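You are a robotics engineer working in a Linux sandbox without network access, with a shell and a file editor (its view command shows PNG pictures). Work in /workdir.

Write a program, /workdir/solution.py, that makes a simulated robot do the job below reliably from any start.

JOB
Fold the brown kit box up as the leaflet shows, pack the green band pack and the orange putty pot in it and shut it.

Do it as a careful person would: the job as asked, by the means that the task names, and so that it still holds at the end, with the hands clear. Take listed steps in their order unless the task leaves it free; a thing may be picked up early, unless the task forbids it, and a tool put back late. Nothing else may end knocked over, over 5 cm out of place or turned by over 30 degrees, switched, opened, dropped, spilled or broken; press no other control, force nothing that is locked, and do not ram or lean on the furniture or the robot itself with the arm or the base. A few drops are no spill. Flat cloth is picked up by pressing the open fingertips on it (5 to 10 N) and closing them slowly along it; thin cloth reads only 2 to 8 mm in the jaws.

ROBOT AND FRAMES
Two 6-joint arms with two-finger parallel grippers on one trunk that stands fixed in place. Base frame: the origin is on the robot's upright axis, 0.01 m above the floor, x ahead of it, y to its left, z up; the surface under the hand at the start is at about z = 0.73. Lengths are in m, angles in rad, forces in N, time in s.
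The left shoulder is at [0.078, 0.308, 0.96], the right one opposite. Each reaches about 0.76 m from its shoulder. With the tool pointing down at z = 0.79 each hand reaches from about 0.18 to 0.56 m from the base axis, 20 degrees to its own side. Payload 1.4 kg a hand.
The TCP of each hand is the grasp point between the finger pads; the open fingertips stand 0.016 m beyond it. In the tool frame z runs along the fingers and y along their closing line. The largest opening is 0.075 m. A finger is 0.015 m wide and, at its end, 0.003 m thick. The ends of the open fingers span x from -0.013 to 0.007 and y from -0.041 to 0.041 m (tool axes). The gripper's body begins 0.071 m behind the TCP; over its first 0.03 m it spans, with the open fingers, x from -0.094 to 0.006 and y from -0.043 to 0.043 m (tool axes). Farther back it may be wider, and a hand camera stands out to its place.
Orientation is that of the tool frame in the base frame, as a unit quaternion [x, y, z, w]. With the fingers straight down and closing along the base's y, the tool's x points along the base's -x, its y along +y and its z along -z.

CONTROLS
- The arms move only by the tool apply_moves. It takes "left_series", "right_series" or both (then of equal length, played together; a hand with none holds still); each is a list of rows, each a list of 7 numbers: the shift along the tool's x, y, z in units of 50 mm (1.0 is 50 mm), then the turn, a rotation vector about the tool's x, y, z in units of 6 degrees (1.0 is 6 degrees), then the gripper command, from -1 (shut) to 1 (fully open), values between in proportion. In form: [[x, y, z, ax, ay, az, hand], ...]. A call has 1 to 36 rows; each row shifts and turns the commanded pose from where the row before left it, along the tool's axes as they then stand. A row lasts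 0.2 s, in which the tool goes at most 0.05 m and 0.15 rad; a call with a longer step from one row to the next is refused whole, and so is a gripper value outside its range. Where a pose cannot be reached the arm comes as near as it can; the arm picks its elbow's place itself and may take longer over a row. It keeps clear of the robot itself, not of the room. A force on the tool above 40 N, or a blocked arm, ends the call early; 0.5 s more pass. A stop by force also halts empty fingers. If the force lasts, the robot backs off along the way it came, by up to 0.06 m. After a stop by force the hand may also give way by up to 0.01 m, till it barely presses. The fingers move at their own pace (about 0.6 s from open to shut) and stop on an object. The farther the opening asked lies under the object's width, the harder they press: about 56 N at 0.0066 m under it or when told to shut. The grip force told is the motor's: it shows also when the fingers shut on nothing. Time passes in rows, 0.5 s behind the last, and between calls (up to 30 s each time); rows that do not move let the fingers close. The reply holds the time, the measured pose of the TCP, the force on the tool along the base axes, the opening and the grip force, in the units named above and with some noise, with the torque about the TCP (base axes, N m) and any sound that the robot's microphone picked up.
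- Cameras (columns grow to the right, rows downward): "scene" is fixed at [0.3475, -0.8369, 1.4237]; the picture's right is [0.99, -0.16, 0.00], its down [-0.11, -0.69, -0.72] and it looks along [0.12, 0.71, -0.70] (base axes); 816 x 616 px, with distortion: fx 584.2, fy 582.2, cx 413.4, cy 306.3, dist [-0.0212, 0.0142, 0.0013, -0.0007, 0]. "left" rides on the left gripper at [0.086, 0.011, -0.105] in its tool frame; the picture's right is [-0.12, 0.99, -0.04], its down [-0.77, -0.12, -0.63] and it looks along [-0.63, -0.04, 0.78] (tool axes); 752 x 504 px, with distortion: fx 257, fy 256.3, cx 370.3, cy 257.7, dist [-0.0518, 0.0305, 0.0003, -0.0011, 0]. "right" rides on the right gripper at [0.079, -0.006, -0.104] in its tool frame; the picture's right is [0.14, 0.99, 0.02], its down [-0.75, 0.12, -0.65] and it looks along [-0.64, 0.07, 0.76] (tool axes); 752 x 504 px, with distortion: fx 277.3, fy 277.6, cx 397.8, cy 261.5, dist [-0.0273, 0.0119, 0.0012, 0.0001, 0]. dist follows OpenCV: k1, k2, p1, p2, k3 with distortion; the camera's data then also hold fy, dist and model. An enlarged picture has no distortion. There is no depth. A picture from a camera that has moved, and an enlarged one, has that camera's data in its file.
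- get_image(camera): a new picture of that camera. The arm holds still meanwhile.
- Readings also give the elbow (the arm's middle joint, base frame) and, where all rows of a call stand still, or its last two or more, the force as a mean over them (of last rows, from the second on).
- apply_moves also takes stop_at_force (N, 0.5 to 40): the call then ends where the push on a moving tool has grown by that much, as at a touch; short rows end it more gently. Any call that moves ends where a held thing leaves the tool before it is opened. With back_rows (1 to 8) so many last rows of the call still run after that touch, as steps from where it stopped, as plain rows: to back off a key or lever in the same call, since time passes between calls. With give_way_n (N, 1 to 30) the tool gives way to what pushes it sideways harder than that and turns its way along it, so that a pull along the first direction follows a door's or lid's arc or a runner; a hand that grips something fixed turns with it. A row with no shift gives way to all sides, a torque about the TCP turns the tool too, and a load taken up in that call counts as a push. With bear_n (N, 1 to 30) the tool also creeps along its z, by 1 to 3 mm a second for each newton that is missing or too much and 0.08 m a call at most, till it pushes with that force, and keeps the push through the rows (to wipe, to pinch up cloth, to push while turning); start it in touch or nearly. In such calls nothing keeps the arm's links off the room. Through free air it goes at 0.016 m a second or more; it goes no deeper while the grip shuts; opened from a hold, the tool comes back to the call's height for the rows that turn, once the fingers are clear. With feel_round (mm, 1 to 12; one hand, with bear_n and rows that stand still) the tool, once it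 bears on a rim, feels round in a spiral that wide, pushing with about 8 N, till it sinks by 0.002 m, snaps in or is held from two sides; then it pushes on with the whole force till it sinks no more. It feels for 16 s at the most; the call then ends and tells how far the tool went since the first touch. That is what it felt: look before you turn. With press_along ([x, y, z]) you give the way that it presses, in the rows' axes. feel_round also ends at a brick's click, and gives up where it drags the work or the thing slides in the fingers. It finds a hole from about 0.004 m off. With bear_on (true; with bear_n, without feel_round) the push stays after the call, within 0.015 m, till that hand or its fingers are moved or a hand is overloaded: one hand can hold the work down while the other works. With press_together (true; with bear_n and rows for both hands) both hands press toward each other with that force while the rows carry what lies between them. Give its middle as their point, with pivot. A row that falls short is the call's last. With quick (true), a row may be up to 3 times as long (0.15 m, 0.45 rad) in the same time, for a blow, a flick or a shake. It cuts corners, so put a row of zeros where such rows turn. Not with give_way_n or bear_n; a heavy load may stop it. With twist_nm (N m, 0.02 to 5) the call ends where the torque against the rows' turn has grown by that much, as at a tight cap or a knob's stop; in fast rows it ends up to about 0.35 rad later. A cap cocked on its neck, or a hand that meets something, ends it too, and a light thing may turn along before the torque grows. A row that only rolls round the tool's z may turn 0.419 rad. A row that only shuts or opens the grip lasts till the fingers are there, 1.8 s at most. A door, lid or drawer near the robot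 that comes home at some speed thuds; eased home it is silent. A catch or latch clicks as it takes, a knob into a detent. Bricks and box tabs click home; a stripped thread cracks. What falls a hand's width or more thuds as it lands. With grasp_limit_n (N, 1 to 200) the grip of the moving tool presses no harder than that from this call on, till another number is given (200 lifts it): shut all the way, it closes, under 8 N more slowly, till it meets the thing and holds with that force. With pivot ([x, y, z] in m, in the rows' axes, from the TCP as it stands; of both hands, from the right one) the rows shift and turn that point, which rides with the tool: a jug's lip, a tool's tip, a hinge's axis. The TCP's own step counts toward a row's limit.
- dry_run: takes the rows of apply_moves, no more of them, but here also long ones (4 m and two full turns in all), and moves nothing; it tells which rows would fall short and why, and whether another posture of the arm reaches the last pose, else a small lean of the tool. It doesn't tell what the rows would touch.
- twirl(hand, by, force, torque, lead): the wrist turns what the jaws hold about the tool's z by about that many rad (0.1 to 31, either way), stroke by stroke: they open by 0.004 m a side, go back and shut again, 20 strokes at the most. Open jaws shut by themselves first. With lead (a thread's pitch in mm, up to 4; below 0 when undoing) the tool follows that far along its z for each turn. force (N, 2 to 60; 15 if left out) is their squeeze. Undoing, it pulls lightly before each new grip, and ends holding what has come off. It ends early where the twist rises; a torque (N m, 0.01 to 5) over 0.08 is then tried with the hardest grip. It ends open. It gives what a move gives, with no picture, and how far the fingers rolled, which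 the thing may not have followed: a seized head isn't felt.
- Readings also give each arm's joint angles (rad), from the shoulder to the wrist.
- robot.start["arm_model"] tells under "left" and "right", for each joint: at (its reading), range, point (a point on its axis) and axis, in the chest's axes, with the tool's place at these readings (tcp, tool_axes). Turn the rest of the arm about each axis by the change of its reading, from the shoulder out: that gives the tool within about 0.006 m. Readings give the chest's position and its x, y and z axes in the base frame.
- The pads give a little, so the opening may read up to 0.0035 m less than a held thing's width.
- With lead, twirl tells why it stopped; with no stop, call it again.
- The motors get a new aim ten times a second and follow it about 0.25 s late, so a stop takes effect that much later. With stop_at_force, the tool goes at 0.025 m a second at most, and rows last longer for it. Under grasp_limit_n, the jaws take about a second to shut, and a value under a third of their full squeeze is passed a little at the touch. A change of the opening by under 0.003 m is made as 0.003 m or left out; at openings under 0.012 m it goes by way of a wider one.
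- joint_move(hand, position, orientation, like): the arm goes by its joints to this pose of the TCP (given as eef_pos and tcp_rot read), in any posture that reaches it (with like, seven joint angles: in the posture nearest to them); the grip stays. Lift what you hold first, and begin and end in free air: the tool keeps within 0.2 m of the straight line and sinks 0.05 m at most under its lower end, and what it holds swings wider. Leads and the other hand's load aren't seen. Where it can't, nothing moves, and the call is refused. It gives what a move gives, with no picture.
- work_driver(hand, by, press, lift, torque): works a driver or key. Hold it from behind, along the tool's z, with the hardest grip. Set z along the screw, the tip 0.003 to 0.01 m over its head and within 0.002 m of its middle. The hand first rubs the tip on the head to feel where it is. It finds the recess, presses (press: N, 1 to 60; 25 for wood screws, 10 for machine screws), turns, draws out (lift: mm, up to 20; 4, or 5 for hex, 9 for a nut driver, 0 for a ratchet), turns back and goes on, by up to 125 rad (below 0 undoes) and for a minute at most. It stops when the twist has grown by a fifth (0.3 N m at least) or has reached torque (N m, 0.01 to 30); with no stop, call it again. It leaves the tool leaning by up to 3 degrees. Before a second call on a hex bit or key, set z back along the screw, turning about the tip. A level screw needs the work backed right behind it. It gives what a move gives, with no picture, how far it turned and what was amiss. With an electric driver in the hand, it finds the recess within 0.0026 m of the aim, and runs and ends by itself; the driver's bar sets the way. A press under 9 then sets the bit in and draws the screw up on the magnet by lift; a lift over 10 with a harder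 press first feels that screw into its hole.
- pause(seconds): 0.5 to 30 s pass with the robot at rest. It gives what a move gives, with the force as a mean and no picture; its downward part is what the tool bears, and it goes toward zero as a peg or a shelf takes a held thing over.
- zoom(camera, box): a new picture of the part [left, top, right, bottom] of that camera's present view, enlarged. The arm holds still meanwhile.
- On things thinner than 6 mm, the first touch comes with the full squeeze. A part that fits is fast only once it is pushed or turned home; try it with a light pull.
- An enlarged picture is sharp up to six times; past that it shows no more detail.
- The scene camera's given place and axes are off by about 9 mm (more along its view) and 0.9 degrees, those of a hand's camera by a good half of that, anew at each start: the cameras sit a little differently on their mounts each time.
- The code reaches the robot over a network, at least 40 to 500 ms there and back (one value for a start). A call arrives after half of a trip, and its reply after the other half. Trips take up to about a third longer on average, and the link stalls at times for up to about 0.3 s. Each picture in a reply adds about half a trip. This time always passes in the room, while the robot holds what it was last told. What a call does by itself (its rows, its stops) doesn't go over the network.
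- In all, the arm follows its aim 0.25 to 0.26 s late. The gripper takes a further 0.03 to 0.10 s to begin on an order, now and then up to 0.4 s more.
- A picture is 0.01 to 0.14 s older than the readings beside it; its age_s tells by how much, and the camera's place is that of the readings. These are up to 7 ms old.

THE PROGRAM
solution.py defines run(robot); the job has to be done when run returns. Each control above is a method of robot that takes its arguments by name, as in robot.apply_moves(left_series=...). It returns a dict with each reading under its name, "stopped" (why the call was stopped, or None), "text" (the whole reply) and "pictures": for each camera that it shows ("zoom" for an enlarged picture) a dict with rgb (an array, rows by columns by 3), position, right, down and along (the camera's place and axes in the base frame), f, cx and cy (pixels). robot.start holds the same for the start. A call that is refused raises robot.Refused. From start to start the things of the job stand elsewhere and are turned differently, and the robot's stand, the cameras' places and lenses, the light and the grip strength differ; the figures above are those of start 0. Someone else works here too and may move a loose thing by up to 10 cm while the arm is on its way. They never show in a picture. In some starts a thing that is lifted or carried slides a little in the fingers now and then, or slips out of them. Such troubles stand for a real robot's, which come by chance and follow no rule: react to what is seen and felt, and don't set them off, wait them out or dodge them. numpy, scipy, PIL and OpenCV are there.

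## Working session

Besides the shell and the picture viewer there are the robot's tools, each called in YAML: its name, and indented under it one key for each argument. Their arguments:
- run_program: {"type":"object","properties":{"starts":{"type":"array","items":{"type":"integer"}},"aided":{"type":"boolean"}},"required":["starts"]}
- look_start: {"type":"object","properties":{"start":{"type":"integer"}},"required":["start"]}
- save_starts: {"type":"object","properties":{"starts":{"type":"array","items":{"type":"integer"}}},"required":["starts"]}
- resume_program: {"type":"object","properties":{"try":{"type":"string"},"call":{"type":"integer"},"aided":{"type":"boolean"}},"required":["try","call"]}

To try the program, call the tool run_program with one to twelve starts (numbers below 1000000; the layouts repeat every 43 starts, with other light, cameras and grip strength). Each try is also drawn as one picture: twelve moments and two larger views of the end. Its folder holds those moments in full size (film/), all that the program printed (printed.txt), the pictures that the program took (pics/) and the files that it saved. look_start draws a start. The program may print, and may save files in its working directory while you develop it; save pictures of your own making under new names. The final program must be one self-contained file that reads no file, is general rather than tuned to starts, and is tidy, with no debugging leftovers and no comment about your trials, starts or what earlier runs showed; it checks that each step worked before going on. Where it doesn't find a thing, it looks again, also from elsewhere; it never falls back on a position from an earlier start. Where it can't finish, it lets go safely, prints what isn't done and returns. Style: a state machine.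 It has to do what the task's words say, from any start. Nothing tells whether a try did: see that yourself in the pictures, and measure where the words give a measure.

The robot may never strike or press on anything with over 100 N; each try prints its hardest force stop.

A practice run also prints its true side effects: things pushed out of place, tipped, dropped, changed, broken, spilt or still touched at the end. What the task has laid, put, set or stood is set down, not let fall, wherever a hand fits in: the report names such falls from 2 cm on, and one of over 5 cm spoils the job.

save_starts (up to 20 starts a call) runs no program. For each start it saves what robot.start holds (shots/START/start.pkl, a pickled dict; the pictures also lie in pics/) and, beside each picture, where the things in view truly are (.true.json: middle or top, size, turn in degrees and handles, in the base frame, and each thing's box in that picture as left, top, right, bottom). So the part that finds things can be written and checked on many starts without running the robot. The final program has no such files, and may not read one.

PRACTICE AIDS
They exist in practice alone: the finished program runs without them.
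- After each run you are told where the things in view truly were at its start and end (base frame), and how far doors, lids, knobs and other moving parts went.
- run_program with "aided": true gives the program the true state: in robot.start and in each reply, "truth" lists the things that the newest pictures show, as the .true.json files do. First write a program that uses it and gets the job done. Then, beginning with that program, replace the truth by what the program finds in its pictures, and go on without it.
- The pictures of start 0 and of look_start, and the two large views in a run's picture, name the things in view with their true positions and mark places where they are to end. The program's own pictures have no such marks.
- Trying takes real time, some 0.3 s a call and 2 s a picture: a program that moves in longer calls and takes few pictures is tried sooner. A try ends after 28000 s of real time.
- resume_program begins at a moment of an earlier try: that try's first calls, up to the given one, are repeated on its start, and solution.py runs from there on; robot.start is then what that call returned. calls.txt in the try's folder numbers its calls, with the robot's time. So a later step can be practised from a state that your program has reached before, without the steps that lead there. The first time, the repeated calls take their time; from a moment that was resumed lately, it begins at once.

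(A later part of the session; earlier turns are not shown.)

```bash
cd /workdir; cat src/h_skills.py
```

```text
# ----------------------------------------------------------------------------
# Handling card
# ----------------------------------------------------------------------------

PITCH = (-38, 38)
SIGNS = (1, -1)
PRISE_FORCE = 9.0
ELASTIC = 11.5
ROLLING = [(74, 40, 15), (84, 48, 20), (88, 50, 42), (88, 45, 82), (90, 55, 125)]
UNROLLED = {"front": (13, 27, 41, 54), "rim": (28,), "inner": (12, 30, 48, 66)}


def off_line(stroke, hold):
    """The cost of the turning moment that a stroke's first push has about the holding fingers."""
    return abs((hold.spot - stroke.base.spot(0, stroke.along)) @ stroke.base.axis) * 0.025 * stroke.pushes


class Hands(Rig):
    """The ways in which the robot handles the box."""

    keep = 0.64

    def __init__(self, robot):
        super().__init__(robot)
        self.rehearsed = []

    def choose(self, *search):
        if self.rehearsed:
            log('planned', *self.rehearsed[0])
            return self.rehearsed.pop(0)
        room, plans = roomiest(*search)
        if room < TIGHT:
            raise NoRoom("the hands have no room for the next step")
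        return plans

    def families(self, kind, given, choices, bounds, boxes=None):
        """The families of plans of a kind: one for each combination of the choices."""
        boxes = [self.belief.box] if boxes is None else boxes

        @functools.lru_cache
        def spaces(hand, touching):
            return [self.space(hand, touching, True, box) for box in boxes]

        def stands(plan):
            return ((space, *stand) for space in spaces(plan.hand, plan.touching) for stand in plan.stands(space.box))

        return [(functools.partial(kind, *given, *choice), bounds, stands) for choice in itertools.product(*choices)]

    def holds(self, area, force, folds, kind=Hold):
        """The ways to hold the box down within an area, given in mm, among them the present hold."""
        area, found = np.array(area) * MM, []
        for hand in HANDS:
            way = area.mean(1) - apply(inverse(self.belief.box), SHOULDER[hand])[:2]
            bearing = bearing_of(way)
            lean = -unit(way) * np.interp(np.linalg.norm(way), (0.42, 0.65), (0, 30))
            bounds = [*area, (bearing - 120, bearing + 120), *((mid - 35, mid + 35) for mid in lean)]
            found += self.families(kind, (hand, force, folds), [], bounds)
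        if self.hold and (np.abs(self.hold.spot[:2] - area.mean(1)) < np.ptp(area, axis=1) / 2 + MM).all():
            self.hold.cost, self.hold.force, self.hold.folds = 0, force, folds
            found += self.families(lambda: self.hold, (), [], [])
        return found

    def home_in(self, hand, place):
        """Brings a hand to a place that is given relative to the box, and looks till it is there."""
        for _ in range(3):
            pose, gap = place(self.belief.box)
            self.travel(hand, pose, gap)
            self.look(hand)
            if np.linalg.norm(apply(place(self.belief.box)[0], TIP) - apply(pose, TIP)) < 6 * MM:
                return
        raise Trouble("the hand does not find its place over the box")

    def take_places(self, strokes, area, force, folds=()):
        """Chooses a stroke, holds the box down for it and brings the other hand over its start."""
        stroke, hold = self.choose(strokes, self.holds(area, force, folds), off_line)
        if hold is not self.hold:
            self.lift_off()
            self.hold_down(hold)
        self.home_in(stroke.hand, stroke.hover)
        return stroke

    def hold_down(self, hold):
        hand = hold.hand
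        self.park(OTHER[hand])
        self.home_in(hand, hold.hover)
        self.land(hand, self.belief.box @ hold.local)
        self.felt_height(hand, hold.tip, hold.height)
        self.hold, hold.pose = hold, self.belief.box @ hold.local
        self.move(hand, [self.brace(0 * Z)], 0.01)
        self.where(hand)
        self.belief.loosen_box(3 * MM, 1)

    def brace(self, push):
        """The holding hand's command against a push that is given in the box's frame."""
        hold = self.hold
        force = -0.7 * self.belief.box[:3, :3] @ (push * [1, 1, 0]) - hold.force * Z
        return pressing(hold.hand, hold.pose, force, hold.tip)

    def lift_off(self):
        if self.hold:
            hold, self.hold = self.hold, None
            pose = self.pose(hold.hand)
            self.move(hold.hand, [pose, hold.gap, hold.gap, shifted(pose, (hold.rise + 0.01) * Z)], 0.015)
            self.belief.loosen_box(4 * MM, 1.5)

    def lower(self, stroke):
        """Brings the fingers down beside the card."""
        hand, box = stroke.hand, self.belief.box
        trim = self.settle(hand, stroke.hover(box)[0])
        self.move(hand, [shifted(stroke.hover(box, up)[0], trim) for up in (0.03, 0)], 0.015, stop_at_force=GUARD)
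        if self.lag(hand)[2] > 6 * MM:
            raise Trouble("the fingers came down on the card")

    def work(self, stroke, stages, step=0.012):
        """Runs a stroke through these angles and forces, with the holding hand bracing against it."""
        box, rows = self.belief.box, []
        for angle, force in stages:
            rows.append({stroke.hand: stroke.command(box, angle, force),
                         self.hold.hand: self.brace(stroke.station(angle)[3] * force)})
        self.move_together(rows, step)

    def drive(self, stroke, angle, goal, force):
        """Takes a stroke on to the goal, pushing harder as long as the finger falls behind."""
        hand, most = stroke.hand, 2.5 * force + 1
        for _ in range(int((goal - angle) / 6) + 6):
            aim = min(angle + 16, goal)
            self.work(stroke, [((angle + aim) / 2, force), (aim, force)])
            angle, miss = stroke.progress(self.belief.box, self.pose(hand), self.gap(hand), aim)
            log('drive', round(aim), round(angle), round(force, 1), round(miss * 1000))
            ang(self,hand)
            if angle > goal - 3 or miss > 0.4 * stroke.radius:
                break
            force = np.clip(force + 150 * stroke.radius * np.radians(aim - angle), 0, most)
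        return angle, force

    def ease_off(self, stroke, angle, force, rest):
        """Lets the crease set, follows the card back to where it rests, and lifts the hand."""
        self.call("pause", seconds=4)
        self.where(stroke.hand)
        ang(self,stroke.hand)
        self.work(stroke, [(angle + (rest - angle) * share, min(force, 3) * (1 - share))
                           for share in np.linspace(0.1, 1, 7)], 0.02)
        self.move(stroke.hand, [stroke.clear(self.belief.box, rest, 10 * MM, up) for up in (0, stroke.lift)], 0.02)
        self.belief.loosen_box(4 * MM, 2)

    def rests(self, peaks):
        """Where creases come to rest after being folded to these angles."""
        return {name: max(angle - ELASTIC, 0) * self.keep for name, angle in peaks.items()}

    def pushes(self, kind, stages, hinges, keys, depth=0.0):
        panel = PANELS[hinges[-1]]
        edge = [(p - panel.hinge) @ panel.axis for p in panel.outline
                if (p - panel.hinge) @ panel.outward > panel.length - MM]
        along = (-0.015, 0.015) if hinges == FRONT else (min(edge) + 18 * MM, max(edge) - 18 * MM)
        return self.families(kind, (stages, hinges, keys, depth), [HANDS, SIGNS], [PITCH, along, (0.055 if hinges == LID else AJAR, OPEN)])

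    def prise(self, hinges, keys, spots, force=PRISE_FORCE, peak=42):
        stages = [(angle, force) for angle in np.linspace(0, peak, 7)]
        stroke = self.take_places(self.pushes(Prise, stages[::6], hinges, keys), spots, 18 if hinges == LID else 24)
        hand, belief = stroke.hand, self.belief
        self.land(hand, stroke.hover(belief.box, 0)[0])
        tip = stroke.tip(stroke.gap)
        self.felt_height(hand, tip, -HALF_CARD)
        rows, inward = [], -stroke.base.outward
        for back, push in ((7 * MM, 0), (-PLAY, 3), (-PLAY, force + 1)):
            pose = stroke.clear(belief.box, 0, back)[0]
            rows.append({hand: pressing(hand, pose, belief.box[:3, :3] @ (push * inward - 3.5 * Z), tip),
                         OTHER[hand]: self.brace(push * inward)})
        self.move_together(rows, 0.01)
        self.where(hand)
        self.expected = stroke.angles(peak * 0.36)
        self.work(stroke, stages[1:], 0.025)
        self.ease_off(stroke, *stages[-1], peak * 0.36)
        self.look(hand)

    def push(self, hinges, keys, spots, peak, force=7.5):
        belief = self.belief
        start = sum(belief.angles[name] for name in hinges)
        panel = PANELS[hinges[-1]]
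        depth = apply(panel_frame(hinges[-1], belief.angles), panel.spot(panel.length))[2] - 2 * MM
        stages = [(start, force), (max(start, 90), 4), (peak, 4)]
        stroke = self.take_places(self.pushes(Push, stages, hinges, keys, depth), spots, 24)
        self.lower(stroke)
        self.expected = self.rests(stroke.angles(peak))
        if start < 60:
            self.work(stroke, [(angle, np.interp(angle, (25, 60), (force, force * 0.6)))
                               for angle in np.linspace(start, 60, 8)])
        self.where(stroke.hand)
        ang(self,stroke.hand)
        angle, force = self.drive(stroke, max(start, 60), peak, force * 0.45)
        self.ease_off(stroke, angle, force, sum(self.rests(stroke.angles(angle)).values()))
        self.look(stroke.hand)
        return angle

    def tuck(self, ear, spots, peak):
        belief, side = self.belief, PANELS[ear].parent
        start = belief.angles[ear]
        stages = [(start, 1), (max(start, 45), 2), (95, 1.5), (peak, 1.5)]
        strokes = self.families(Tuck, (stages, ear, belief.angles[side]), [HANDS],
                                [(-30, 25), (-9, -2), (-20, 30), (AJAR, OPEN)])
        stroke = self.take_places(strokes, spots, 18)
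        self.lower(stroke)
        self.expected = self.rests({ear: peak})
        if start < 50:
            self.work(stroke, [(angle, 1.5) for angle in np.linspace(start, 50, 8)], 0.012)
        self.where(stroke.hand)
        ang(self,stroke.hand)
        angle, force = self.drive(stroke, max(start, 50), peak, 1.2)
        self.ease_off(stroke, angle, force, self.rests({ear: angle})[ear])
        belief.expect(side, belief.angles[side], 4)
        self.look(stroke.hand)
        return angle

    def roll(self, spots):
        """Rolls the inner wall over the ears, and keeps it there till its tabs have clicked."""
        belief = self.belief
        clasp, chock = self.choose(
            self.families(Clasp, ("left",), [SIGNS], [(-20, 20), (-0.025, 0.025)]),
            self.families(Chock, ("right", 15), [], [(-0.065, 0.065), (-180, 180), (-35, 35), (-45, -10)]))
        now = np.array([belief.angles[name] for name in FRONT])
        taut = np.minimum(now / self.keep + ELASTIC, ROLLING[-1])
        keys = [now, taut] + [np.maximum(taut, key) for key in ROLLING if (key > taut).any()]
        given = [(sum(now), 1), (150, 3), (185, 3), (270, 0)], keys, clasp.hand, clasp.flip, clasp.pitch, clasp.along
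        stroke = self.take_places(self.families(Roll, given, [], [(-16, -8)]), spots, 18)
        self.lower(stroke)
        before, self.heard = belief.angles, ""
        try:
            self.roll_over(stroke, sum(now), np.clip(sum(taut), 150, 185))
            self.pinch(clasp)
            self.clinch(clasp, chock)
        except Trouble:
            for name in ROLLED:
                belief.expect(name, before[name], 4)
            self.expected = UNROLLED
            raise
        for name in ROLLED:
            belief.expect(name, 89.5, 0.5)
        self.look(clasp.hand)

    def roll_over(self, stroke, start, taut):
        """Takes the inner wall down between the sides; where it jams on the ears, it eases off and tries harder."""
        hand, box = stroke.hand, self.belief.box
        self.work(stroke, [(angle, np.interp(angle, (start, taut), (1, 3))) for angle in np.linspace(start, taut, 9)])
        self.where(hand)
        fine(self,hand,*ROLLED)
        for most in (14, 18, 22, 25):
            angle, force = taut, 3.5
            while angle < 240 and force < most:
                aim = angle + 12
                self.work(stroke, [(aim, force)], 0.008)
                angle, miss = stroke.progress(box, shifted(self.pose(hand), 0.35 * MM * force * Z), self.gap(hand), aim)
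                log('drive', round(aim), round(angle), round(force, 1), round(miss * 1000))
                if miss > 16 * MM:
                    raise Trouble("the finger has slipped off the inner wall")
                force = max(force + 0.3 * (aim - angle - 3), 1)
            fine(self,hand,*ROLLED)
            if angle >= 240:
                return
            self.work(stroke, [(angle, 3), (170, 1), (155, 0), (155, 0)], 0.008)
            self.where(hand)
            taut = 150
        raise Trouble("the inner wall jams")

    def pinch(self, clasp):
        hand = clasp.hand
        for name, value in ROLLED.items():
            self.belief.expect(name, value, 2)
        self.move_together([{hand: (clasp.pose(self.belief.box), 0.012), OTHER[hand]: self.brace(0 * Z)}],
                           0.008, grasp_limit_n=16)
        self.move(hand, [SHUT, SHUT])
        self.where(hand)
        fine(self,hand,*ROLLED)
        if not 4 * MM < self.gap(hand) < 18 * MM or np.linalg.norm(self.lag(hand)) > 15 * MM:
            raise Trouble("the jaws do not hold the rolled wall")

    def bear_down(self, hand, pose, forces):
        self.move(hand, [pressing(hand, shifted(pose, -0.2 * MM * force * Z), -force * Z) for force in forces], 0.008)

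    def clinch(self, clasp, chock):
        """One hand keeps the foot of the inner wall in while the other presses the tabs into their slots."""
        belief, hand, other = self.belief, clasp.hand, chock.hand
        self.lift_off()
        self.home_in(other, chock.hover)
        self.land(other, belief.box @ chock.local)
        onward = belief.box[:3, 1]
        seat = shifted(belief.box @ chock.local, (chock.slack + PLAY) * onward)
        seating = [pressing(other, seat, 3 * onward - down * Z, chock.tip) for down in (2, 2, chock.force)]
        self.move(other, seating, 0.006)
        self.where(other)
        self.move(hand, [0.03, 0.03, clasp.pose(belief.box, 0.055)], 0.02, grasp_limit_n=200)
        belief.loosen_box(4 * MM, 2)
        press, _ = self.choose(self.families(Press, (hand, 27), [], [(-0.05, 0.05), (-180, 180), (-30, 30), (-10, 35)]),
                            self.families(lambda: chock, (), [], []))
        self.home_in(hand, press.hover)
        fine(self,hand,*FRONT)
        pose = belief.box @ press.local
        pose = shifted(pose, self.settle(hand, shifted(pose, 9 * MM * Z)))
        for _ in range(4):
            self.bear_down(hand, pose, (3, 12, 20, press.force))
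            self.where(hand, other)
            fine(self,hand,*FRONT)
            eased = self.pose(other)
            self.move(other, [eased, shifted(eased, 6 * MM * Z - 8 * MM * onward)], 0.005)
            if "click" in self.heard:
                break
            self.bear_down(hand, pose, (8,))
            self.move(other, seating, 0.006)
        self.move(hand, [pose, press.hover(belief.box)], 0.012)
        self.move(other, [shifted(chock.hover(belief.box)[0], -5 * MM * onward)], 0.012)
        belief.loosen_box(5 * MM, 2)
        if "click" not in self.heard:
            raise Trouble("the tabs have not clicked")

    def pokes(self, keys, hand, gap=SHUT):
        return self.families(Poke, (keys, gap, hand), [SIGNS], [PITCH, (-0.03, 0.03), (-0.7, 0.7)])

    def follow(self, poke, first, last, step=0.015):
        self.move(poke.hand, [poke.command(self.belief.box, *stage) for stage in poke.leg(first, last)], step)

    def raise_back(self):
        """Swings the lid up from under its edge, slides down behind it and pushes the back wall upright."""
        belief = self.belief
        now = *_, flap = [belief.angles[name] for name in COVER]
        _, y, z = apply(panel_frame("lid", belief.angles), PANELS["flap"].hinge) / MM
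        keys = [("floor", y - 32, -max(z - 18, 12), now, -28, 0), ("lid", 140, 17, now, -32, 1.5),
                ("lid", 134, 10, (4, 30, flap), -35, 1), ("lid", 131, 0, (14, 34, flap), -50, 0.6),
                ("lid", 131, 0, (19, 37, flap), -62, 0.4), ("lid", 30, 0, (22, 46, flap), -62, 0.5),
                ("lid", 8, 0, (55, 32, flap), -58, 1), ("back", 44, 0, (72, 28, flap), -50, 1.5),
                ("back", 44, -4, (91, 28, flap), -35, 3), ("back", 50, 0, (55, 25, flap), -55, 0),
                ("floor", -200, -65, (45, 22, flap), -45, 0)]
        poke, clamp = self.choose(self.pokes(keys, "right"), self.families(
            Clamp, ({"back": 91, "lid": 29}, "left"), [SIGNS], [PITCH, (-0.05, 0.05), (0, 30)]))
        self.lift_off()
        self.park("right")
        self.home_in("left", clamp.hover)
        clamp.pose = shifted(belief.box @ clamp.local, self.settle("left", clamp.hover(belief.box)[0]))
        self.move("left", [clamp.pose, SHUT, SHUT], 0.012, grasp_limit_n=8)
        self.hold = clamp
        self.home_in("right", poke.hover)
        self.lower(poke)
        self.expected = {"back": 42, "lid": 22}
        self.follow(poke, 0, 5)
        fine(self,'right',*COVER)
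        self.follow(poke, 5, 8)
        self.call("pause", seconds=4)
        fine(self,'right',*COVER)
        self.follow(poke, 8, 10)
        self.lift_off()
        belief.loosen_box(8 * MM, 3)
        self.look("left", "right")

    def shut_lid(self):
        """One hand brings the lid over and then backs the box; the other bends the flap in and presses the lid home."""
        belief = self.belief
        now = *_, flap = [belief.angles[name] for name in COVER]
        over, bent, entered = (90, 65, flap), (90, 65, 115), (90, 77, 106)
        lean = min(sum(now[:2]) - 118, -36)
        back_keys = [("lid", 70, 25, now, lean, 0), ("lid", 70, 0, now, lean, 0.3),
                     ("lid", 70, 0, (86, max(now[1], 44), flap), -36, 0.6),
                     ("lid", 70, 0, over, -33, 0.8), ("lid", 70, 0, entered, -28, 2.5),
                     ("lid", 70, 0, (90, 91, 90), -20, 6), ("lid", 70, 60, (90, 90, 90), -20, 0)]
        front_keys = [("flap", 28, 15, over, 25, 0), ("flap", 28, 0, over, 25, 0.5), ("flap", 28, 0, bent, 30, 2),
                      ("flap", 23, 0, entered, 30, 2), ("flap", 15, 25, entered, 25, 0)]
        back, = self.choose(self.pokes(back_keys, "right", OPEN))
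        front, = self.choose(self.pokes(front_keys, "left"))
        self.park("left")
        self.home_in("right", back.hover)
        self.follow(back, 0, 3)
        trim = 0 * Z
        for _ in range(3):
            for name, angle in zip(COVER, over):
                belief.expect(name, angle, 4)
            belief.loosen_box(6 * MM, 2)
            self.home_in("left", front.hover)
            short = sum(over[:2]) - belief.angles["back"] - belief.angles["lid"]
            if abs(short) < 2:
                break
            trim = trim - np.radians(short) * 0.06 * Z
            self.move("right", [shifted(back.command(belief.box, 3, 0.8)[0], trim)], 0.01)

        def backing(number, push):
            pose, _ = back.command(belief.box, *back.leg(number, number)[0])
            return pressing("right", shifted(pose, trim), 0.7 * push * belief.box[:3, 1])

        for k in (0,1,2):
            self.move_together([{"left": front.command(belief.box, number, force), "right": backing(max(number + 1, 3), force)}
                                for number, force in front.leg(k, k+1)], 0.008)
            log((apply(inverse(belief.box)@self.pose('left'),TIP)-front.station(k+1)[0])*1000,(apply(inverse(belief.box)@self.pose('right'),back.tip(OPEN))-back.station(max(3,k+2))[0])*1000)
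            fine(self,'left',*COVER)
        self.move_together([{"left": front.command(belief.box, 4, 0), "right": backing(4, 0)}], 0.008)
        fine(self,'left',*COVER)
        self.follow(back, 4, 5, 0.008)
        fine(self,'left',*COVER)
        self.follow(back, 5, 6, 0.01)
        belief.loosen_box(8 * MM, 3)
        for name, angle in zip(COVER, (60, 45, flap)):
            belief.expect(name, angle, 5)
        self.expected = dict(zip(COVER, (85, 85, 86)))
        self.look("left", "right")

    def shift(self, walls, stand, cloth=None):
        """Slides the box to another stand by one of its upright walls; a cloth on the card is pinned at this spot."""
        belief, goal = self.belief, self.belief.box_at(stand)
        self.lift_off()
        grips = self.families(Grip, (), [walls, HANDS, SIGNS], [(-48, 48), (-0.055, 0.055)], [belief.box, goal])
        plans = None
        if cloth is not None:
            area = apply(inverse(belief.box), cloth)[:2, None] / MM + (-5, 5)
            with contextlib.suppress(NoRoom):
                plans = self.choose(grips, self.holds(area, 6, (), Pin))
        grip, *pins = plans or self.choose(grips)
        hand = grip.hand
        self.park(OTHER[hand])
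        for pin in pins:
            self.park(hand)
            self.travel(pin.hand, *pin.hover(belief.box))
            self.hold, pin.pose = pin, belief.box @ pin.local
            self.land(pin.hand, shifted(pin.pose, 2 * MM * Z))
        self.home_in(hand, grip.hover)
        box = belief.box
        self.move(hand, [grip.pose(box, 6 * MM, 0.04), grip.pose(box, 6 * MM), (grip.pose(box), SHUT), SHUT],
                  0.015, grasp_limit_n=30)
        self.where(hand)
        self.move(hand, [grip.pose(blend(box, goal, share), 0, 2 * MM) for share in np.linspace(0, 1, 6)]
                  + [grip.pose(goal), (grip.pose(goal, 6 * MM), AJAR), AJAR, grip.pose(goal, 6 * MM, 0.06)], 0.012)
        self.lift_off()
        belief.expect_box(*stand, 6 * MM, 3)
        self.look(hand, "scene")

    def viewpoint(self, hand, target, turn, sway, height):
        peer, = self.choose(self.families(Peer, (hand, target, turn, sway, height), [], [(-0.05, 0.15), (5, 38), (0, 0.08)]))
        return peer.pose

    def calibrate(self, hand):
        self.park(OTHER[hand])
        views = []
        for spot, turn, sway, height in (((0, 0, 0), 70, 15, 0.16), ((0.04, 0, 0), 0, 0, 0.19),
                                         ((0.06, 0.04, 0), -70, -15, 0.1)):
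            self.travel(hand, self.viewpoint(hand, apply(self.belief.box, spot), turn, sway, height), OPEN)
            views.append(self.picture(hand))
        find_fingertips(self.belief, hand, views)
        for view in views:
            self.take_in([view], {})
        return views


class Rehearsal(Hands):
    """Plans a step, up to its first move, for the box at a stand; notes the plans and their room."""

    def __init__(self, hands, stand, step):
        vars(self).update(vars(hands), belief=copy.deepcopy(hands.belief), stand=stand, plans=[], room=np.inf)
        self.elsewhere = (stand != hands.belief.stand).any()
        if self.elsewhere:
            self.hold = None
            self.belief.expect_box(*stand, MM, 1)
        with contextlib.suppress(Trouble):
            step(self)

    def choose(self, *search):
        room, plans = roomiest(*search)
        self.room = min(self.room, room)
        self.plans.append(plans)
        return plans or self.travel()

    def travel(self, *_):
        raise Trouble("a rehearsal makes no moves")

    move = travel
```

```bash
cd /workdir; cat src/j_pack.py src/f_rig.py
```

```text
# ----------------------------------------------------------------------------
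# Packing
# ----------------------------------------------------------------------------

STOWAGE = np.array([78, 65]) * MM
PINCH = 11 * MM


def stowed_by(item, place):
    """How far an item at this place in the box keeps from where wings and flap come down."""
    return STOWAGE - np.abs(apply(place, item.body)[:, :2]).max(0)


def straddle(lean, roll, gap):
    """The tool with its lowest fingertip on the ground and the middle of its pads over the origin."""
    rot = spin(Y, -lean) @ DOWN
    pose = frame(spin(X, roll)) @ tip_pose(rot[:, 2] * 9 * MM, rot, TIP - 4 * MM * X * (1 - abs(rot[2, 0])))
    return shifted(pose, -min(apply(pose, lowest_tip(rot, side * gap / 2))[2] for side in SIGNS) * Z)


class Take(Plan):
    """The jaws take an item by its sides; closing, they turn it square to themselves."""

    def __init__(self, item, hand, end, turn, lean, roll, along, slack):
        self.item, self.hand, self.end, self.turn, self.lean, self.along = item, hand, end, turn, lean, along
        askew = 0 if item.round else abs(turn)
        self.gap = min(item.size[1] + slack + 0.55 * MM * askew, OPEN)
        self.local = frame(spin(Z, end)) @ frame(spin(Z, turn), along * X) @ straddle(lean, roll, self.gap)
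        self.cost = (lean ** 2 / 130 + roll ** 2 / 8 + askew ** 2 / 15) * MM + 30 * along ** 2
        self.cost += 2 * (22 * MM - slack)

    def __repr__(self):
        return f"Take {self.hand} {self.item.name[:5]} e{self.end:.0f} t{self.turn:.0f} l{self.lean:.0f} a{self.along*1000:.0f} g{self.gap*1000:.0f}"

    def pose(self, up):
        return shifted(self.item.pose @ self.local, up * Z)

    def stands(self, box):
        return [(self.pose(up), self.gap, ()) for up in (3 * MM, 0.05)]


class Drag(Plan):
    """Shut fingertips press on an item that is out of reach and draw it towards their shoulder."""

    length = 40 * MM

    def __init__(self, item, hand, turn, lean):
        self.hand, self.way = hand, unit((SHOULDER[hand] - item.pose[:3, 3]) * [1, 1, 0])
        along = 0 if item.round else 0.3 * item.size[0] * np.sign(item.pose[:3, 0] @ self.way)
        rot = attitude(bearing_of(-self.way) + turn, bearing_of(self.way), lean)
        self.pose = tip_pose(apply(item.pose, (along, 0, item.size[2])), rot, lowest_tip(rot))
        self.cost = lean * 0.3 * MM + (0 if item.round else 0.05 * abs(item.pose[:3, 1] @ self.way))

    def stands(self, box):
        return [(shifted(self.pose, way), SHUT, ()) for way in (0.04 * Z, 0 * Z, self.length * self.way)]


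class Put(Plan):
    """Sets a held item down in the box; if the hand leans less than it did, the floor turns it level in the jaws."""

    def __init__(self, item, other, others, hand, taken, about, turn, x, y, lean, roll):
        self.item, self.hand, self.gap, self.tilt = item, hand, item.size[1] + 9 * MM, abs(lean - taken)
        self.place = frame(spin(Z, about + turn), (x, y, HALF_CARD))
        self.local = straddle(lean, roll, self.gap)
        reach = (apply(self.place, item.body) @ ROUND.T).max(0)
        apart = max(((apply(place, other.body) @ ROUND.T).min(0) - reach).max() for place in others)
        self.spare = np.r_[2 * stowed_by(item, self.place), apart - (3 * MM if other.packed else 8 * MM)]
        self.cost = (self.tilt ** 2 / 40 + roll ** 2 / 4) * MM
        self.text = f"Put {hand} {x*1000:.0f},{y*1000:.0f} y{about+turn:.0f} l{lean:.0f} r{roll:.0f} {self.spare*1000}"

    def __repr__(self):
        return self.text

    def pose(self, box, up):
        along = 0 if self.item.round else apply(self.item.grip, TIP - PINCH * Z)[0]
        return box @ self.place @ shifted(self.local, along * X + up * Z)

    def hover(self, box):
        return self.pose(box, 0.075 + 0.7 * self.item.size[0] * np.sin(np.radians(self.tilt)))

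    def stands(self, box):
        return [(pose, self.gap, ()) for pose in (self.pose(box, 2 * MM), self.pose(box, 0.04), self.hover(box))]


class Packer(Hands):
    """Finds the items, takes them and sets them down in the box."""

    def __init__(self, robot):
        super().__init__(robot)
        self.items, self.map, self.taken = make_items(), None, None

    def sight(self, item, views):
        """Takes in where these views show an item lying; tells whether they do."""
        pose, share = max((item.find(self.belief, self.map, view) for view in views), key=lambda found: found[1])
        report_item(item, pose, share)
        if share > 0.6:
            if item.pose is not None and pose[:3, 0] @ item.pose[:3, 0] < 0:
                pose = pose @ frame(spin(Z, 180))
            item.pose, self.obstacles[item.name] = pose, apply(pose, item.body)
        return share > 0.6

    def seek(self, item):
        """Looks for an item where it was last seen, and then all over the table."""
        centre = self.belief.box[:3, 3]
        targets = [] if item.pose is None else [item.pose[:3, 3]]
        for target in targets + [centre + way for way in (0.15 * X, 0 * X, 0.12 * X - 0.15 * Y)]:
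            for hand, turn in itertools.product(HANDS[::1 if target[1] > -0.05 else -1], (0, 45)):
                with contextlib.suppress(NoRoom):
                    view = self.peer(hand, target, turn)
                    for other in self.items:
                        if other is not item:
                            self.sight(other, [view])
                    if self.sight(item, [view]):
                        return
        raise Trouble("the %s is not to be seen" % item.name)

    def peer(self, hand, target, turn=0):
        self.park(OTHER[hand])
        self.travel(hand, self.viewpoint(hand, target, turn, 0, 0.13), OPEN)
        return self.picture(hand)

    def takes(self, item):
        found = []
        for hand in HANDS:
            ends = [bearing_of(item.pose[:3, 3] - SHOULDER[hand]) - bearing_of(item.pose[:3, 0])] if item.round else (0, 180)
            turns, alongs = ((-100, 100), (0, 0)) if item.round else ((-22, 22), (-22 * MM, 0))
            found += self.families(Take, (item, hand), [ends], [turns, (-10, 50), (-10, 10), alongs, (13 * MM, 22 * MM)])
        return found

    def plan_for(self, item, families):
        """The best plan for handling an item, which does not count as being in the way itself."""
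        body = self.obstacles.pop(item.name)
        try:
            return self.choose(families)[0]
        finally:
            self.obstacles[item.name] = body

    def drag(self, item):
        drag = self.plan_for(item, self.families(Drag, (item,), [HANDS], [(-115, 115), (10, 65)]))
        self.park(OTHER[drag.hand])
        self.travel(drag.hand, shifted(drag.pose, 0.04 * Z), SHUT)
        self.land(drag.hand, drag.pose)
        poses = [shifted(self.pose(drag.hand), way * drag.way) for way in (0, drag.length + 10 * MM)]
        self.move(drag.hand, [pressing(drag.hand, pose, -3 * Z) for pose in poses] + [shifted(poses[1], 0.04 * Z)], 0.008)

    def take(self, item):
        take = self.plan_for(item, self.takes(item))
        hand, expected = take.hand, take.pose(0.05)
        self.park(OTHER[hand])
        self.travel(hand, expected, take.gap)
        if not self.sight(item, [self.picture(hand)]) or np.linalg.norm((take.pose(0.05) - expected)[:3, 3]) > 0.02:
            raise Trouble("the %s is no longer where it was" % item.name)
        self.land(hand, take.pose(0))
        self.move(hand, [shifted(self.pose(hand), 2.5 * MM * Z), SHUT, SHUT], 0.01, grasp_limit_n=14)
        self.where(hand)
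        if abs(self.gap(hand) - item.size[1]) > 7 * MM:
            raise Trouble("the jaws have missed the %s" % item.name)
        self.taken, item.grip = take, shifted(straddle(take.lean, 0, 0), take.along * X + 2 * MM * Z)
        del self.obstacles[item.name]
        self.move(hand, [take.pose(0.05)], 0.02)

    def carrying(self, hand):
        return bool(self.taken) and self.taken.hand == hand and self.gap(hand) > self.taken.item.size[1] / 2

    def carry(self, goal):
        hand, item = self.taken.hand, self.taken.item
        space = self.space(hand)
        space.load = apply(inverse(item.grip), block(*zip(item.body.min(0) - 8 * MM, item.body.max(0) + 8 * MM)))[None]
        self.move(hand, space.route(self.aim(hand), goal, self.gap(hand)), 0.03)

    def check_grip(self):
        """Sees how the item now sits in the jaws, and where the box is below it."""
        hand, item = self.taken.hand, self.taken.item
        view = self.picture(hand)
        camera, (rays, plain) = self.belief.camera(view)[0], item.rays(view)
        if not self.carrying(hand):
            raise Trouble("the %s has slipped out of the jaws" % item.name)
        pose = self.pose(hand) @ inverse(item.grip)
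        own = unit(rays) @ unit(apply(inverse(camera), pose[:3, 3])) > 0.8
        if own.any():
            seen, share = item.fit(camera, rays[own], plain[own], [pose], (0.012, 0.001, 0.004, 0.02, 0.15, 0.02))
            log('in hand', round(share, 2), (inverse(pose) @ seen)[:3, 3] * 1000, np.degrees(rotvec((inverse(pose) @ seen)[:3, :3])))
            pose = seen if share > 0.3 else pose
        item.grip = inverse(pose) @ self.pose(hand)
        view.hide([apply(inverse(camera) @ pose, item.body[::5])])
        self.take_in([view], {})

    def put(self):
        hand, item, belief = self.taken.hand, self.taken.item, self.belief
        other, = (each for each in self.items if each is not item)
        others = [inverse(belief.box) @ other.pose] if other.packed else other.berths
        put, = self.choose(self.families(Put, (item, other, others, hand, self.taken.lean), [(-90, -45, 0, 45, 90) * 2],
                                      [(-25, 25), (-0.05, 0.05), (-0.038, 0.038), (-15, 35), (-8, 8)]))
        self.carry(put.hover(belief.box))
        self.check_grip()
        trim = self.settle(hand, put.hover(belief.box))
        self.set_down(shifted(put.pose(belief.box, 0), trim), put.gap, 0.075)
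        item.pose = belief.box @ put.place
        if not self.sight(item, [self.picture(hand)]):
            self.seek(item)
        item.packed = stowed_by(item, inverse(belief.box) @ item.pose).min() > -4 * MM

    def set_down(self, pose, gap, lift):
        hand = self.taken.hand
        self.move(hand, [shifted(pose, 1.5 * MM * Z)], 0.01, stop_at_force=GUARD)
        self.where(hand)
        self.taken = None
        self.move(hand, [gap, gap, gap, shifted(pose, lift * Z)], 0.015)


# ----------------------------------------------------------------------------
# Moving and looking
# ----------------------------------------------------------------------------

OPEN, SHUT = 0.075, 0.0
GUARD = 22
OTHER = {"left": "right", "right": "left"}


class Rig:
    """Drives the robot in true base-frame poses, and keeps the belief up to date."""

    def __init__(self, robot):
        self.robot = robot
        self.reply = robot.start
        self.belief = Belief(robot.start)
        self.scene = View("scene", robot.start["pictures"]["scene"])
        self.command = {hand: self.read(hand) for hand in HANDS}
        self.opening = {hand: self.gap(hand) for hand in HANDS}
        self.heard = ""
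        self.obstacles = {}
        self.hold = None
        self.expected = {}

    def call(self, control, **arguments):
        reply = getattr(self.robot, control)(**arguments)
        if "left_eef_pos" in reply:
            self.reply = reply
            self.heard += reply["text"].lower()
        return reply

    def read(self, hand):
        return frame(Rotation.from_quat(self.reply[hand + "_tcp_rot"]).as_matrix(),
                     self.reply[hand + "_eef_pos"])

    def gap(self, hand):
        return self.reply[hand + "_finger_gap"]

    def pose(self, hand):
        return self.belief.true_pose(hand, self.read(hand))

    def aim(self, hand):
        return self.belief.true_pose(hand, self.command[hand])

    def lag(self, hand):
        """How far the fingertips are from where they are told to be."""
        return apply(self.read(hand), TIP) - apply(self.command[hand], TIP)

    def rows(self, goals, step):
        """Cuts goals into rows: the goal's number, and for each hand its read pose and opening."""
        now, rows = {hand: (self.command[hand], self.opening[hand]) for hand in goals[0]}, []
        for number, goal in enumerate(goals):
            ends, count = dict(now), 1
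            for hand, end in goal.items():
                pose, opening = now[hand]
                if np.isscalar(end):
                    now[hand] = ends[hand] = pose, end
                    continue
                end, wanted = end if isinstance(end, tuple) else (end, opening)
                ends[hand] = within_reach(hand, self.belief.read_pose(hand, end)), wanted
                way = inverse(pose) @ ends[hand][0]
                turn = np.linalg.norm(rotvec(way[:3, :3])) / min(0.145, 12 * step)
                count = max(count, int(max(np.linalg.norm(way[:3, 3]) / step, turn,
                                           abs(wanted - opening) / step)) + 1)
            for share in np.arange(1, count + 1) / count:
                rows.append((number, {hand: (blend(pose, ends[hand][0], share), opening + (ends[hand][1] - opening) * share)
                                      for hand, (pose, opening) in now.items()}))
            now = ends
        return rows

    def move_together(self, goals, step=0.045, **options):
        """Takes the hands through goals; each gives a hand a pose, an opening, or both."""
        rows = self.rows(goals, step)
        for first in range(0, len(rows), 36):
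            series = {hand + "_series": [] for hand in goals[0]}
            for _, row in rows[first:first + 36]:
                for hand, (pose, opening) in row.items():
                    way = inverse(self.command[hand]) @ pose
                    series[hand + "_series"].append([float(v) for v in (
                        *(way[:3, 3] / 0.05), *(np.degrees(rotvec(way[:3, :3])) / 6),
                        np.clip(2 * opening / OPEN - 1, -1, 1))])
                    self.command[hand], self.opening[hand] = pose, opening
            reply = self.call("apply_moves", **series, **options)
            if reply["stopped"] or "out of reach" in reply["text"]:
                self.command.update({hand: self.read(hand) for hand in goals[0]})
                released = re.search(r"row (\d+).*left the tool", reply["text"])
                if not released:
                    raise Trouble("a move was cut short")
                number, row = rows[:first + int(released[1])][-1]
                self.opening.update({hand: opening for hand, (_, opening) in row.items()})
                self.move_together(goals[number:], step, **options)
                return

    def move(self, hand, path, step=0.045, **options):
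        self.move_together([{hand: goal} for goal in path], step, **options)

    @property
    def table(self):
        return self.belief.box[2, 3] - HALF_CARD

    def space(self, hand, touching=(), alone=False, box=None):
        """The space for an arm: beside the other one as it stands, or alone."""
        other = OTHER[hand]
        pieces = [(block(*PLATFORM), 10 * MM),
                  *((piece, 0) for name, piece in self.obstacles.items() if name[0] not in touching)]
        if not alone:
            pieces += [(part, ARM_CLEARANCE) for part in arm_parts(other, self.pose(other), self.gap(other))]
        offsets = solve_joints(hand, self.read(hand))[0] - solve_joints(hand, self.pose(hand))[0]
        return Space(hand, offsets, self.belief.box if box is None else box, self.belief.angles, pieces, touching)

    def travel(self, hand, goal, gap):
        route = self.space(hand).route(self.aim(hand), goal, gap)
        self.opening[hand] = gap
        self.move(hand, route, grasp_limit_n=200)

    def park(self, hand):
        goal = forward(hand, PARKED[hand])
        if np.abs(self.aim(hand) - goal).max() > 0.02:
            self.travel(hand, goal, self.opening[hand])

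    def settle(self, hand, pose, step=0.015):
        """Goes to a pose in free air and makes up for the arm's lag; gives the amount made up."""
        self.move(hand, [pose], step, stop_at_force=GUARD)
        trim = -0.7 * np.clip(self.lag(hand), -4 * MM, 4 * MM)
        self.move(hand, [shifted(pose, trim)], step)
        return trim

    def bearing(self, hand):
        return self.reply[hand + "_ft_force"][2]

    def land(self, hand, pose):
        """Lowers the fingertips at this pose till they touch."""
        trim = self.settle(hand, shifted(pose, 6 * MM * Z)) * [1, 1, 0]
        for depth in np.arange(1, 14, 1.7) * MM:
            self.move(hand, [shifted(pose, trim - depth * Z)], 0.004)
            if self.bearing(hand) > (6 if self.lag(hand)[2] > 3 * MM else 8):
                self.where(hand)
                return
        raise Trouble("the fingertips met nothing")

    def felt_height(self, hand, tip, height):
        """Takes in that this point of the tool touches at this height in the box's frame."""
        point = apply(self.pose(hand), tip)
        slopes = np.r_[Z, np.cross(point, Z)] @ self.belief.tool_slopes(hand, self.read(hand))
        slopes[self.belief.part["box"]] -= np.r_[Z, np.cross(point - self.belief.box[:3, 3], Z)]
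        miss = height - apply(inverse(self.belief.box), point)[2] - 0.07 * MM * self.bearing(hand)
        log('felt', round(miss * 1000, 1))
        if abs(miss) > 7 * MM:
            raise Trouble("the fingertips came down on something else")
        self.belief.measure(slopes, miss, 0.4 * MM)

    def picture(self, name):
        """A hand camera's picture, or the scene camera's enlarged round the box; arms masked."""
        if name == "scene":
            frames = panel_frames(self.belief.angles)
            corners = np.vstack([apply(frames[n], panel.outline) for n, panel in PANELS.items()])
            camera = self.belief.camera(self.scene)[0]
            pixels = self.scene.pixels(apply(inverse(camera) @ self.belief.box, corners))
            low = np.clip(pixels.min(0) - 35, 0, self.scene.size - 60)
            high = np.clip(pixels.max(0) + 35, 60, self.scene.size)
            reply = self.call("zoom", camera=name, box=[int(v) for v in (*low, *high)])
            view = View(name, reply["pictures"]["zoom"])
        else:
            view = View(name, self.call("get_image", camera=name)["pictures"][name])
        self.mask_robot(view)
        return view

    def mask_robot(self, view):
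        parts = [block(*PLATFORM)]
        for hand in HANDS:
            links, own = self.belief.links(hand, self.read(hand)), hand_parts(self.gap(hand))
            parts += [apply(self.pose(hand), p) for p in (own[:-2] if hand == view.name else own)]
            parts += [apply(links[index], p) for index, p in LINK_PARTS]
        to_camera = inverse(self.belief.camera(view)[0])
        view.hide([apply(to_camera, part) for part in parts])

    def overview(self):
        view = View("scene", self.call("get_image", camera="scene")["pictures"]["scene"])
        self.mask_robot(view)
        return view

    def look(self, *names):
        """Brings the belief up to date, with the folds that the last stroke is expected to have left."""
        self.take_in([self.picture(name) for name in names], self.expected)

    def take_in(self, views, folds):
        """Fits the box to these views; where it is not as believed, searches the table for it."""
        score, share, found = search_folds(self.belief, views, folds)
        if share < 0.6:
            moved = copy.deepcopy(self.belief)
            locate_box(moved, [*views, self.overview()], np.arange(-48, 49, 3))
            score, share, found = max((score, share, found), search_folds(moved, views, folds), key=lambda fit: fit[0])
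        report(self.belief, views, folds, share, found)
        if share < 0.45:
            raise Trouble("the box does not look as expected")
        self.belief.mean, self.belief.cov, self.expected = found.mean, found.cov, {}
```

```bash
cd /workdir; ./L 073:0 | tail -60; ls runs/073_start0
```

```text
#492 fit r 0.67 d [-10 3 2] -1 inner=89/94
#494 fit r 0.82 d [-11 3 2] -1 inner=89/94
#505 fit r 0.91 d [-13 2 2] -1 inner=89/94 fw=97/97 CK
#505 Prise right flap at-3 f-1 p1 g55
#509 fit l 0.90 d [-10 -3 2] -1 rim=89/85 inner=89/94
#518 fit r 0.80 d [-12 1 2] -1 rim=89/85 inner=89/94
#529 fit r 0.79 d [-12 -0 2] -1 rim=89/85 inner=89/94 flap=16/16 CK
#529 Push right flap at-4 f-1 p2 g46
#533 fit l 0.81 d [-13 -3 2] -1 rim=89/85 inner=89/94
#543 fit r 0.81 d [-14 0 2] -1 rim=89/85 inner=89/94
#555 fit r 0.71 d [-12 1 2] -1 rim=89/85 inner=89/94 flap=69/68 CK CK
#556 roomiest 19.4 1 Grip right near at-0 f1 p-1 g0
#560 fit r 0.77 d [-9 2 2] -1 rim=89/85 inner=89/94
#564 fit rs 0.77 d [-11 3 2] -1 rim=89/85 inner=89/94
#564 Prise right lid at2 f-1 p3 g69
#569 fit l 0.67 d [-12 -0 1] -1 rim=89/85 inner=89/94
#576 felt 2.2
#579 fit r 0.74 d [-14 1 2] -1 rim=89/85 inner=89/94
#590 fit r 0.75 d [-12 4 2] -1 rim=89/85 inner=89/94 lid=16/16 CK
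#590 Poke right lid at-0 f-1 p5 s-0.1 g0 Clamp left front at-25 f1 p-4 l5 g32
#594 fit l 0.86 d [-13 -3 2] -1 rim=89/85 inner=89/94
#596 fit l 0.83 d [-14 -4 2] -1 rim=89/85 inner=89/94
#602 fit r 0.71 d [-12 3 2] -1 inner=89/94
#604 fit r 0.72 d [-12 3 2] -1 inner=89/94
#609 A back=14 lid=45
#612 A back=91 lid=23
#616 fit lr 0.83 d [-16 -3 3] -1 rim=89/85 inner=89/94 back=40/42 lid=23/21 CK CK
#619 item orang 0.97 [577 -103 739] 17 [591 -101 752] 96.0 0
#619 item green 1.0 [542 26 737] 93 [556 26 749] 94.0 0
#619 roomiest -0.8 21 Take right green e0 t-2 l36 a-2 g69 ['0:-1 p1-3']
#622 item green 1.0 [554 20 747] 93 [556 26 749] 94.0 0 CK629
#629 roomiest 12.4 2 Put right 29,-6 y-65 l34 r0 [19.4 13 14.2]
#632 in hand 1.0 [-4.9 -0.6 -3] [1.9 0.5 1.2]
#632 fit r 0.78 d [-13 -1 3] 0 rim=89/85 inner=89/94
#637 item green 0.5 [406 -66 736] 121 [416 -62 742] -59.0 0
#639 item orang 1.0 [598 -100 739] -3 [591 -101 752] 95.0 0
#639 item green 0.69 [407 -61 736] 121 [416 -62 742] -59.0 0 CK
#641 item orang 0.56 [582 -105 743] 4 [591 -101 752] 95.0 0
#643 item orang 0.81 [585 -101 743] 0 [591 -101 752] 95.0 0
#643 roomiest 8.2 6 Take right orang e20 t-18 l22 a0 g75
#645 item orang 1.0 [594 -107 740] 5 [591 -101 752] 95.0 0 CK651
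#651 roomiest 6.1 7 Put right -37,-5 y21 l13 r1 [26.1 63.3 6.1]
#653 in hand 0.56 [0.3 -0.4 -1.2] [-0 -4.1 0]
#653 fit r 0.81 d [-13 1 3] -1 rim=89/85 inner=89/94
#658 item orang 1.0 [338 -73 736] 1 [348 -75 745] 113.0 0 CK CK
#658 Poke right lid at-0 f-1 p4 s-0.0 g75
#658 Poke left lid at-0 f-1 p1 s0.1 g0
#661 fit r 0.71 d [-13 1 3] 0 rim=89/85 inner=89/94
#664 fit l 0.70 d [-10 -1 3] 0 rim=89/85 inner=89/94
#667 fit l 0.74 d [-10 0 3] 0 rim=89/85 inner=89/94
#668 [-1.4 1.3 3.3] [-3.3 2.3 -2]
#669 A back=91 lid=62 flap=68
#670 [-0.7 0 1.6] [-3 2.7 -2.3]
#671 A back=87 lid=67 flap=110
#672 [-0.6 -2.5 2.2] [-3.6 1.8 -1]
#673 A back=89 lid=74 flap=111
#675 A back=88 lid=78 flap=95
#677 A back=88 lid=92 flap=88
#680 fit lr 0.76 d [-9 1 3] 0 rim=89/85 inner=89/94 back=89/88 lid=91/93 flap=91~7/87 fbe=94/90 CK CK

calls.txt
ck021.pkl
ck044.pkl
ck060.pkl
ck101.pkl
ck143.pkl
ck171.pkl
ck188.pkl
ck223.pkl
ck238.pkl
ck263.pkl
ck287.pkl
ck346.pkl
ck380.pkl
ck407.pkl
ck434.pkl
ck448.pkl
ck476.pkl
ck505.pkl
ck529.pkl
ck555.pkl
ck590.pkl
ck616.pkl
ck629.pkl
ck639.pkl
ck651.pkl
ck658.pkl
ck680.pkl
film
film.png
fit010.pkl
fit018.pkl
fit023.pkl
fit034.pkl
fit044.pkl
fit046.pkl
fit060.pkl
fit071.pkl
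fit076.pkl
fit079.pkl
fit087.pkl
fit101.pkl
fit107.pkl
fit111.pkl
fit115.pkl
fit124.pkl
fit143.pkl
fit147.pkl
fit156.pkl
fit171.pkl
fit173.pkl
fit188.pkl
fit194.pkl
fit198.pkl
fit200.pkl
fit209.pkl
fit223.pkl
fit225.pkl
fit238.pkl
fit243.pkl
fit251.pkl
fit263.pkl
fit267.pkl
fit274.pkl
fit287.pkl
fit289.pkl
fit325.pkl
fit328.pkl
fit337.pkl
fit346.pkl
fit350.pkl
fit354.pkl
fit359.pkl
fit368.pkl
fit380.pkl
fit384.pkl
fit393.pkl
fit407.pkl
fit412.pkl
fit421.pkl
fit434.pkl
fit436.pkl
fit448.pkl
fit452.pkl
fit461.pkl
fit476.pkl
fit480.pkl
fit482.pkl
fit492.pkl
fit494.pkl
fit505.pkl
fit509.pkl
fit518.pkl
fit529.pkl
fit533.pkl
fit543.pkl
fit555.pkl
fit560.pkl
fit564.pkl
fit569.pkl
fit579.pkl
fit590.pkl
fit594.pkl
fit596.pkl
fit602.pkl
fit604.pkl
fit616.pkl
fit632.pkl
fit653.pkl
fit661.pkl
fit664.pkl
fit667.pkl
fit680.pkl
log.txt
pics
printed.txt
solution.py
```

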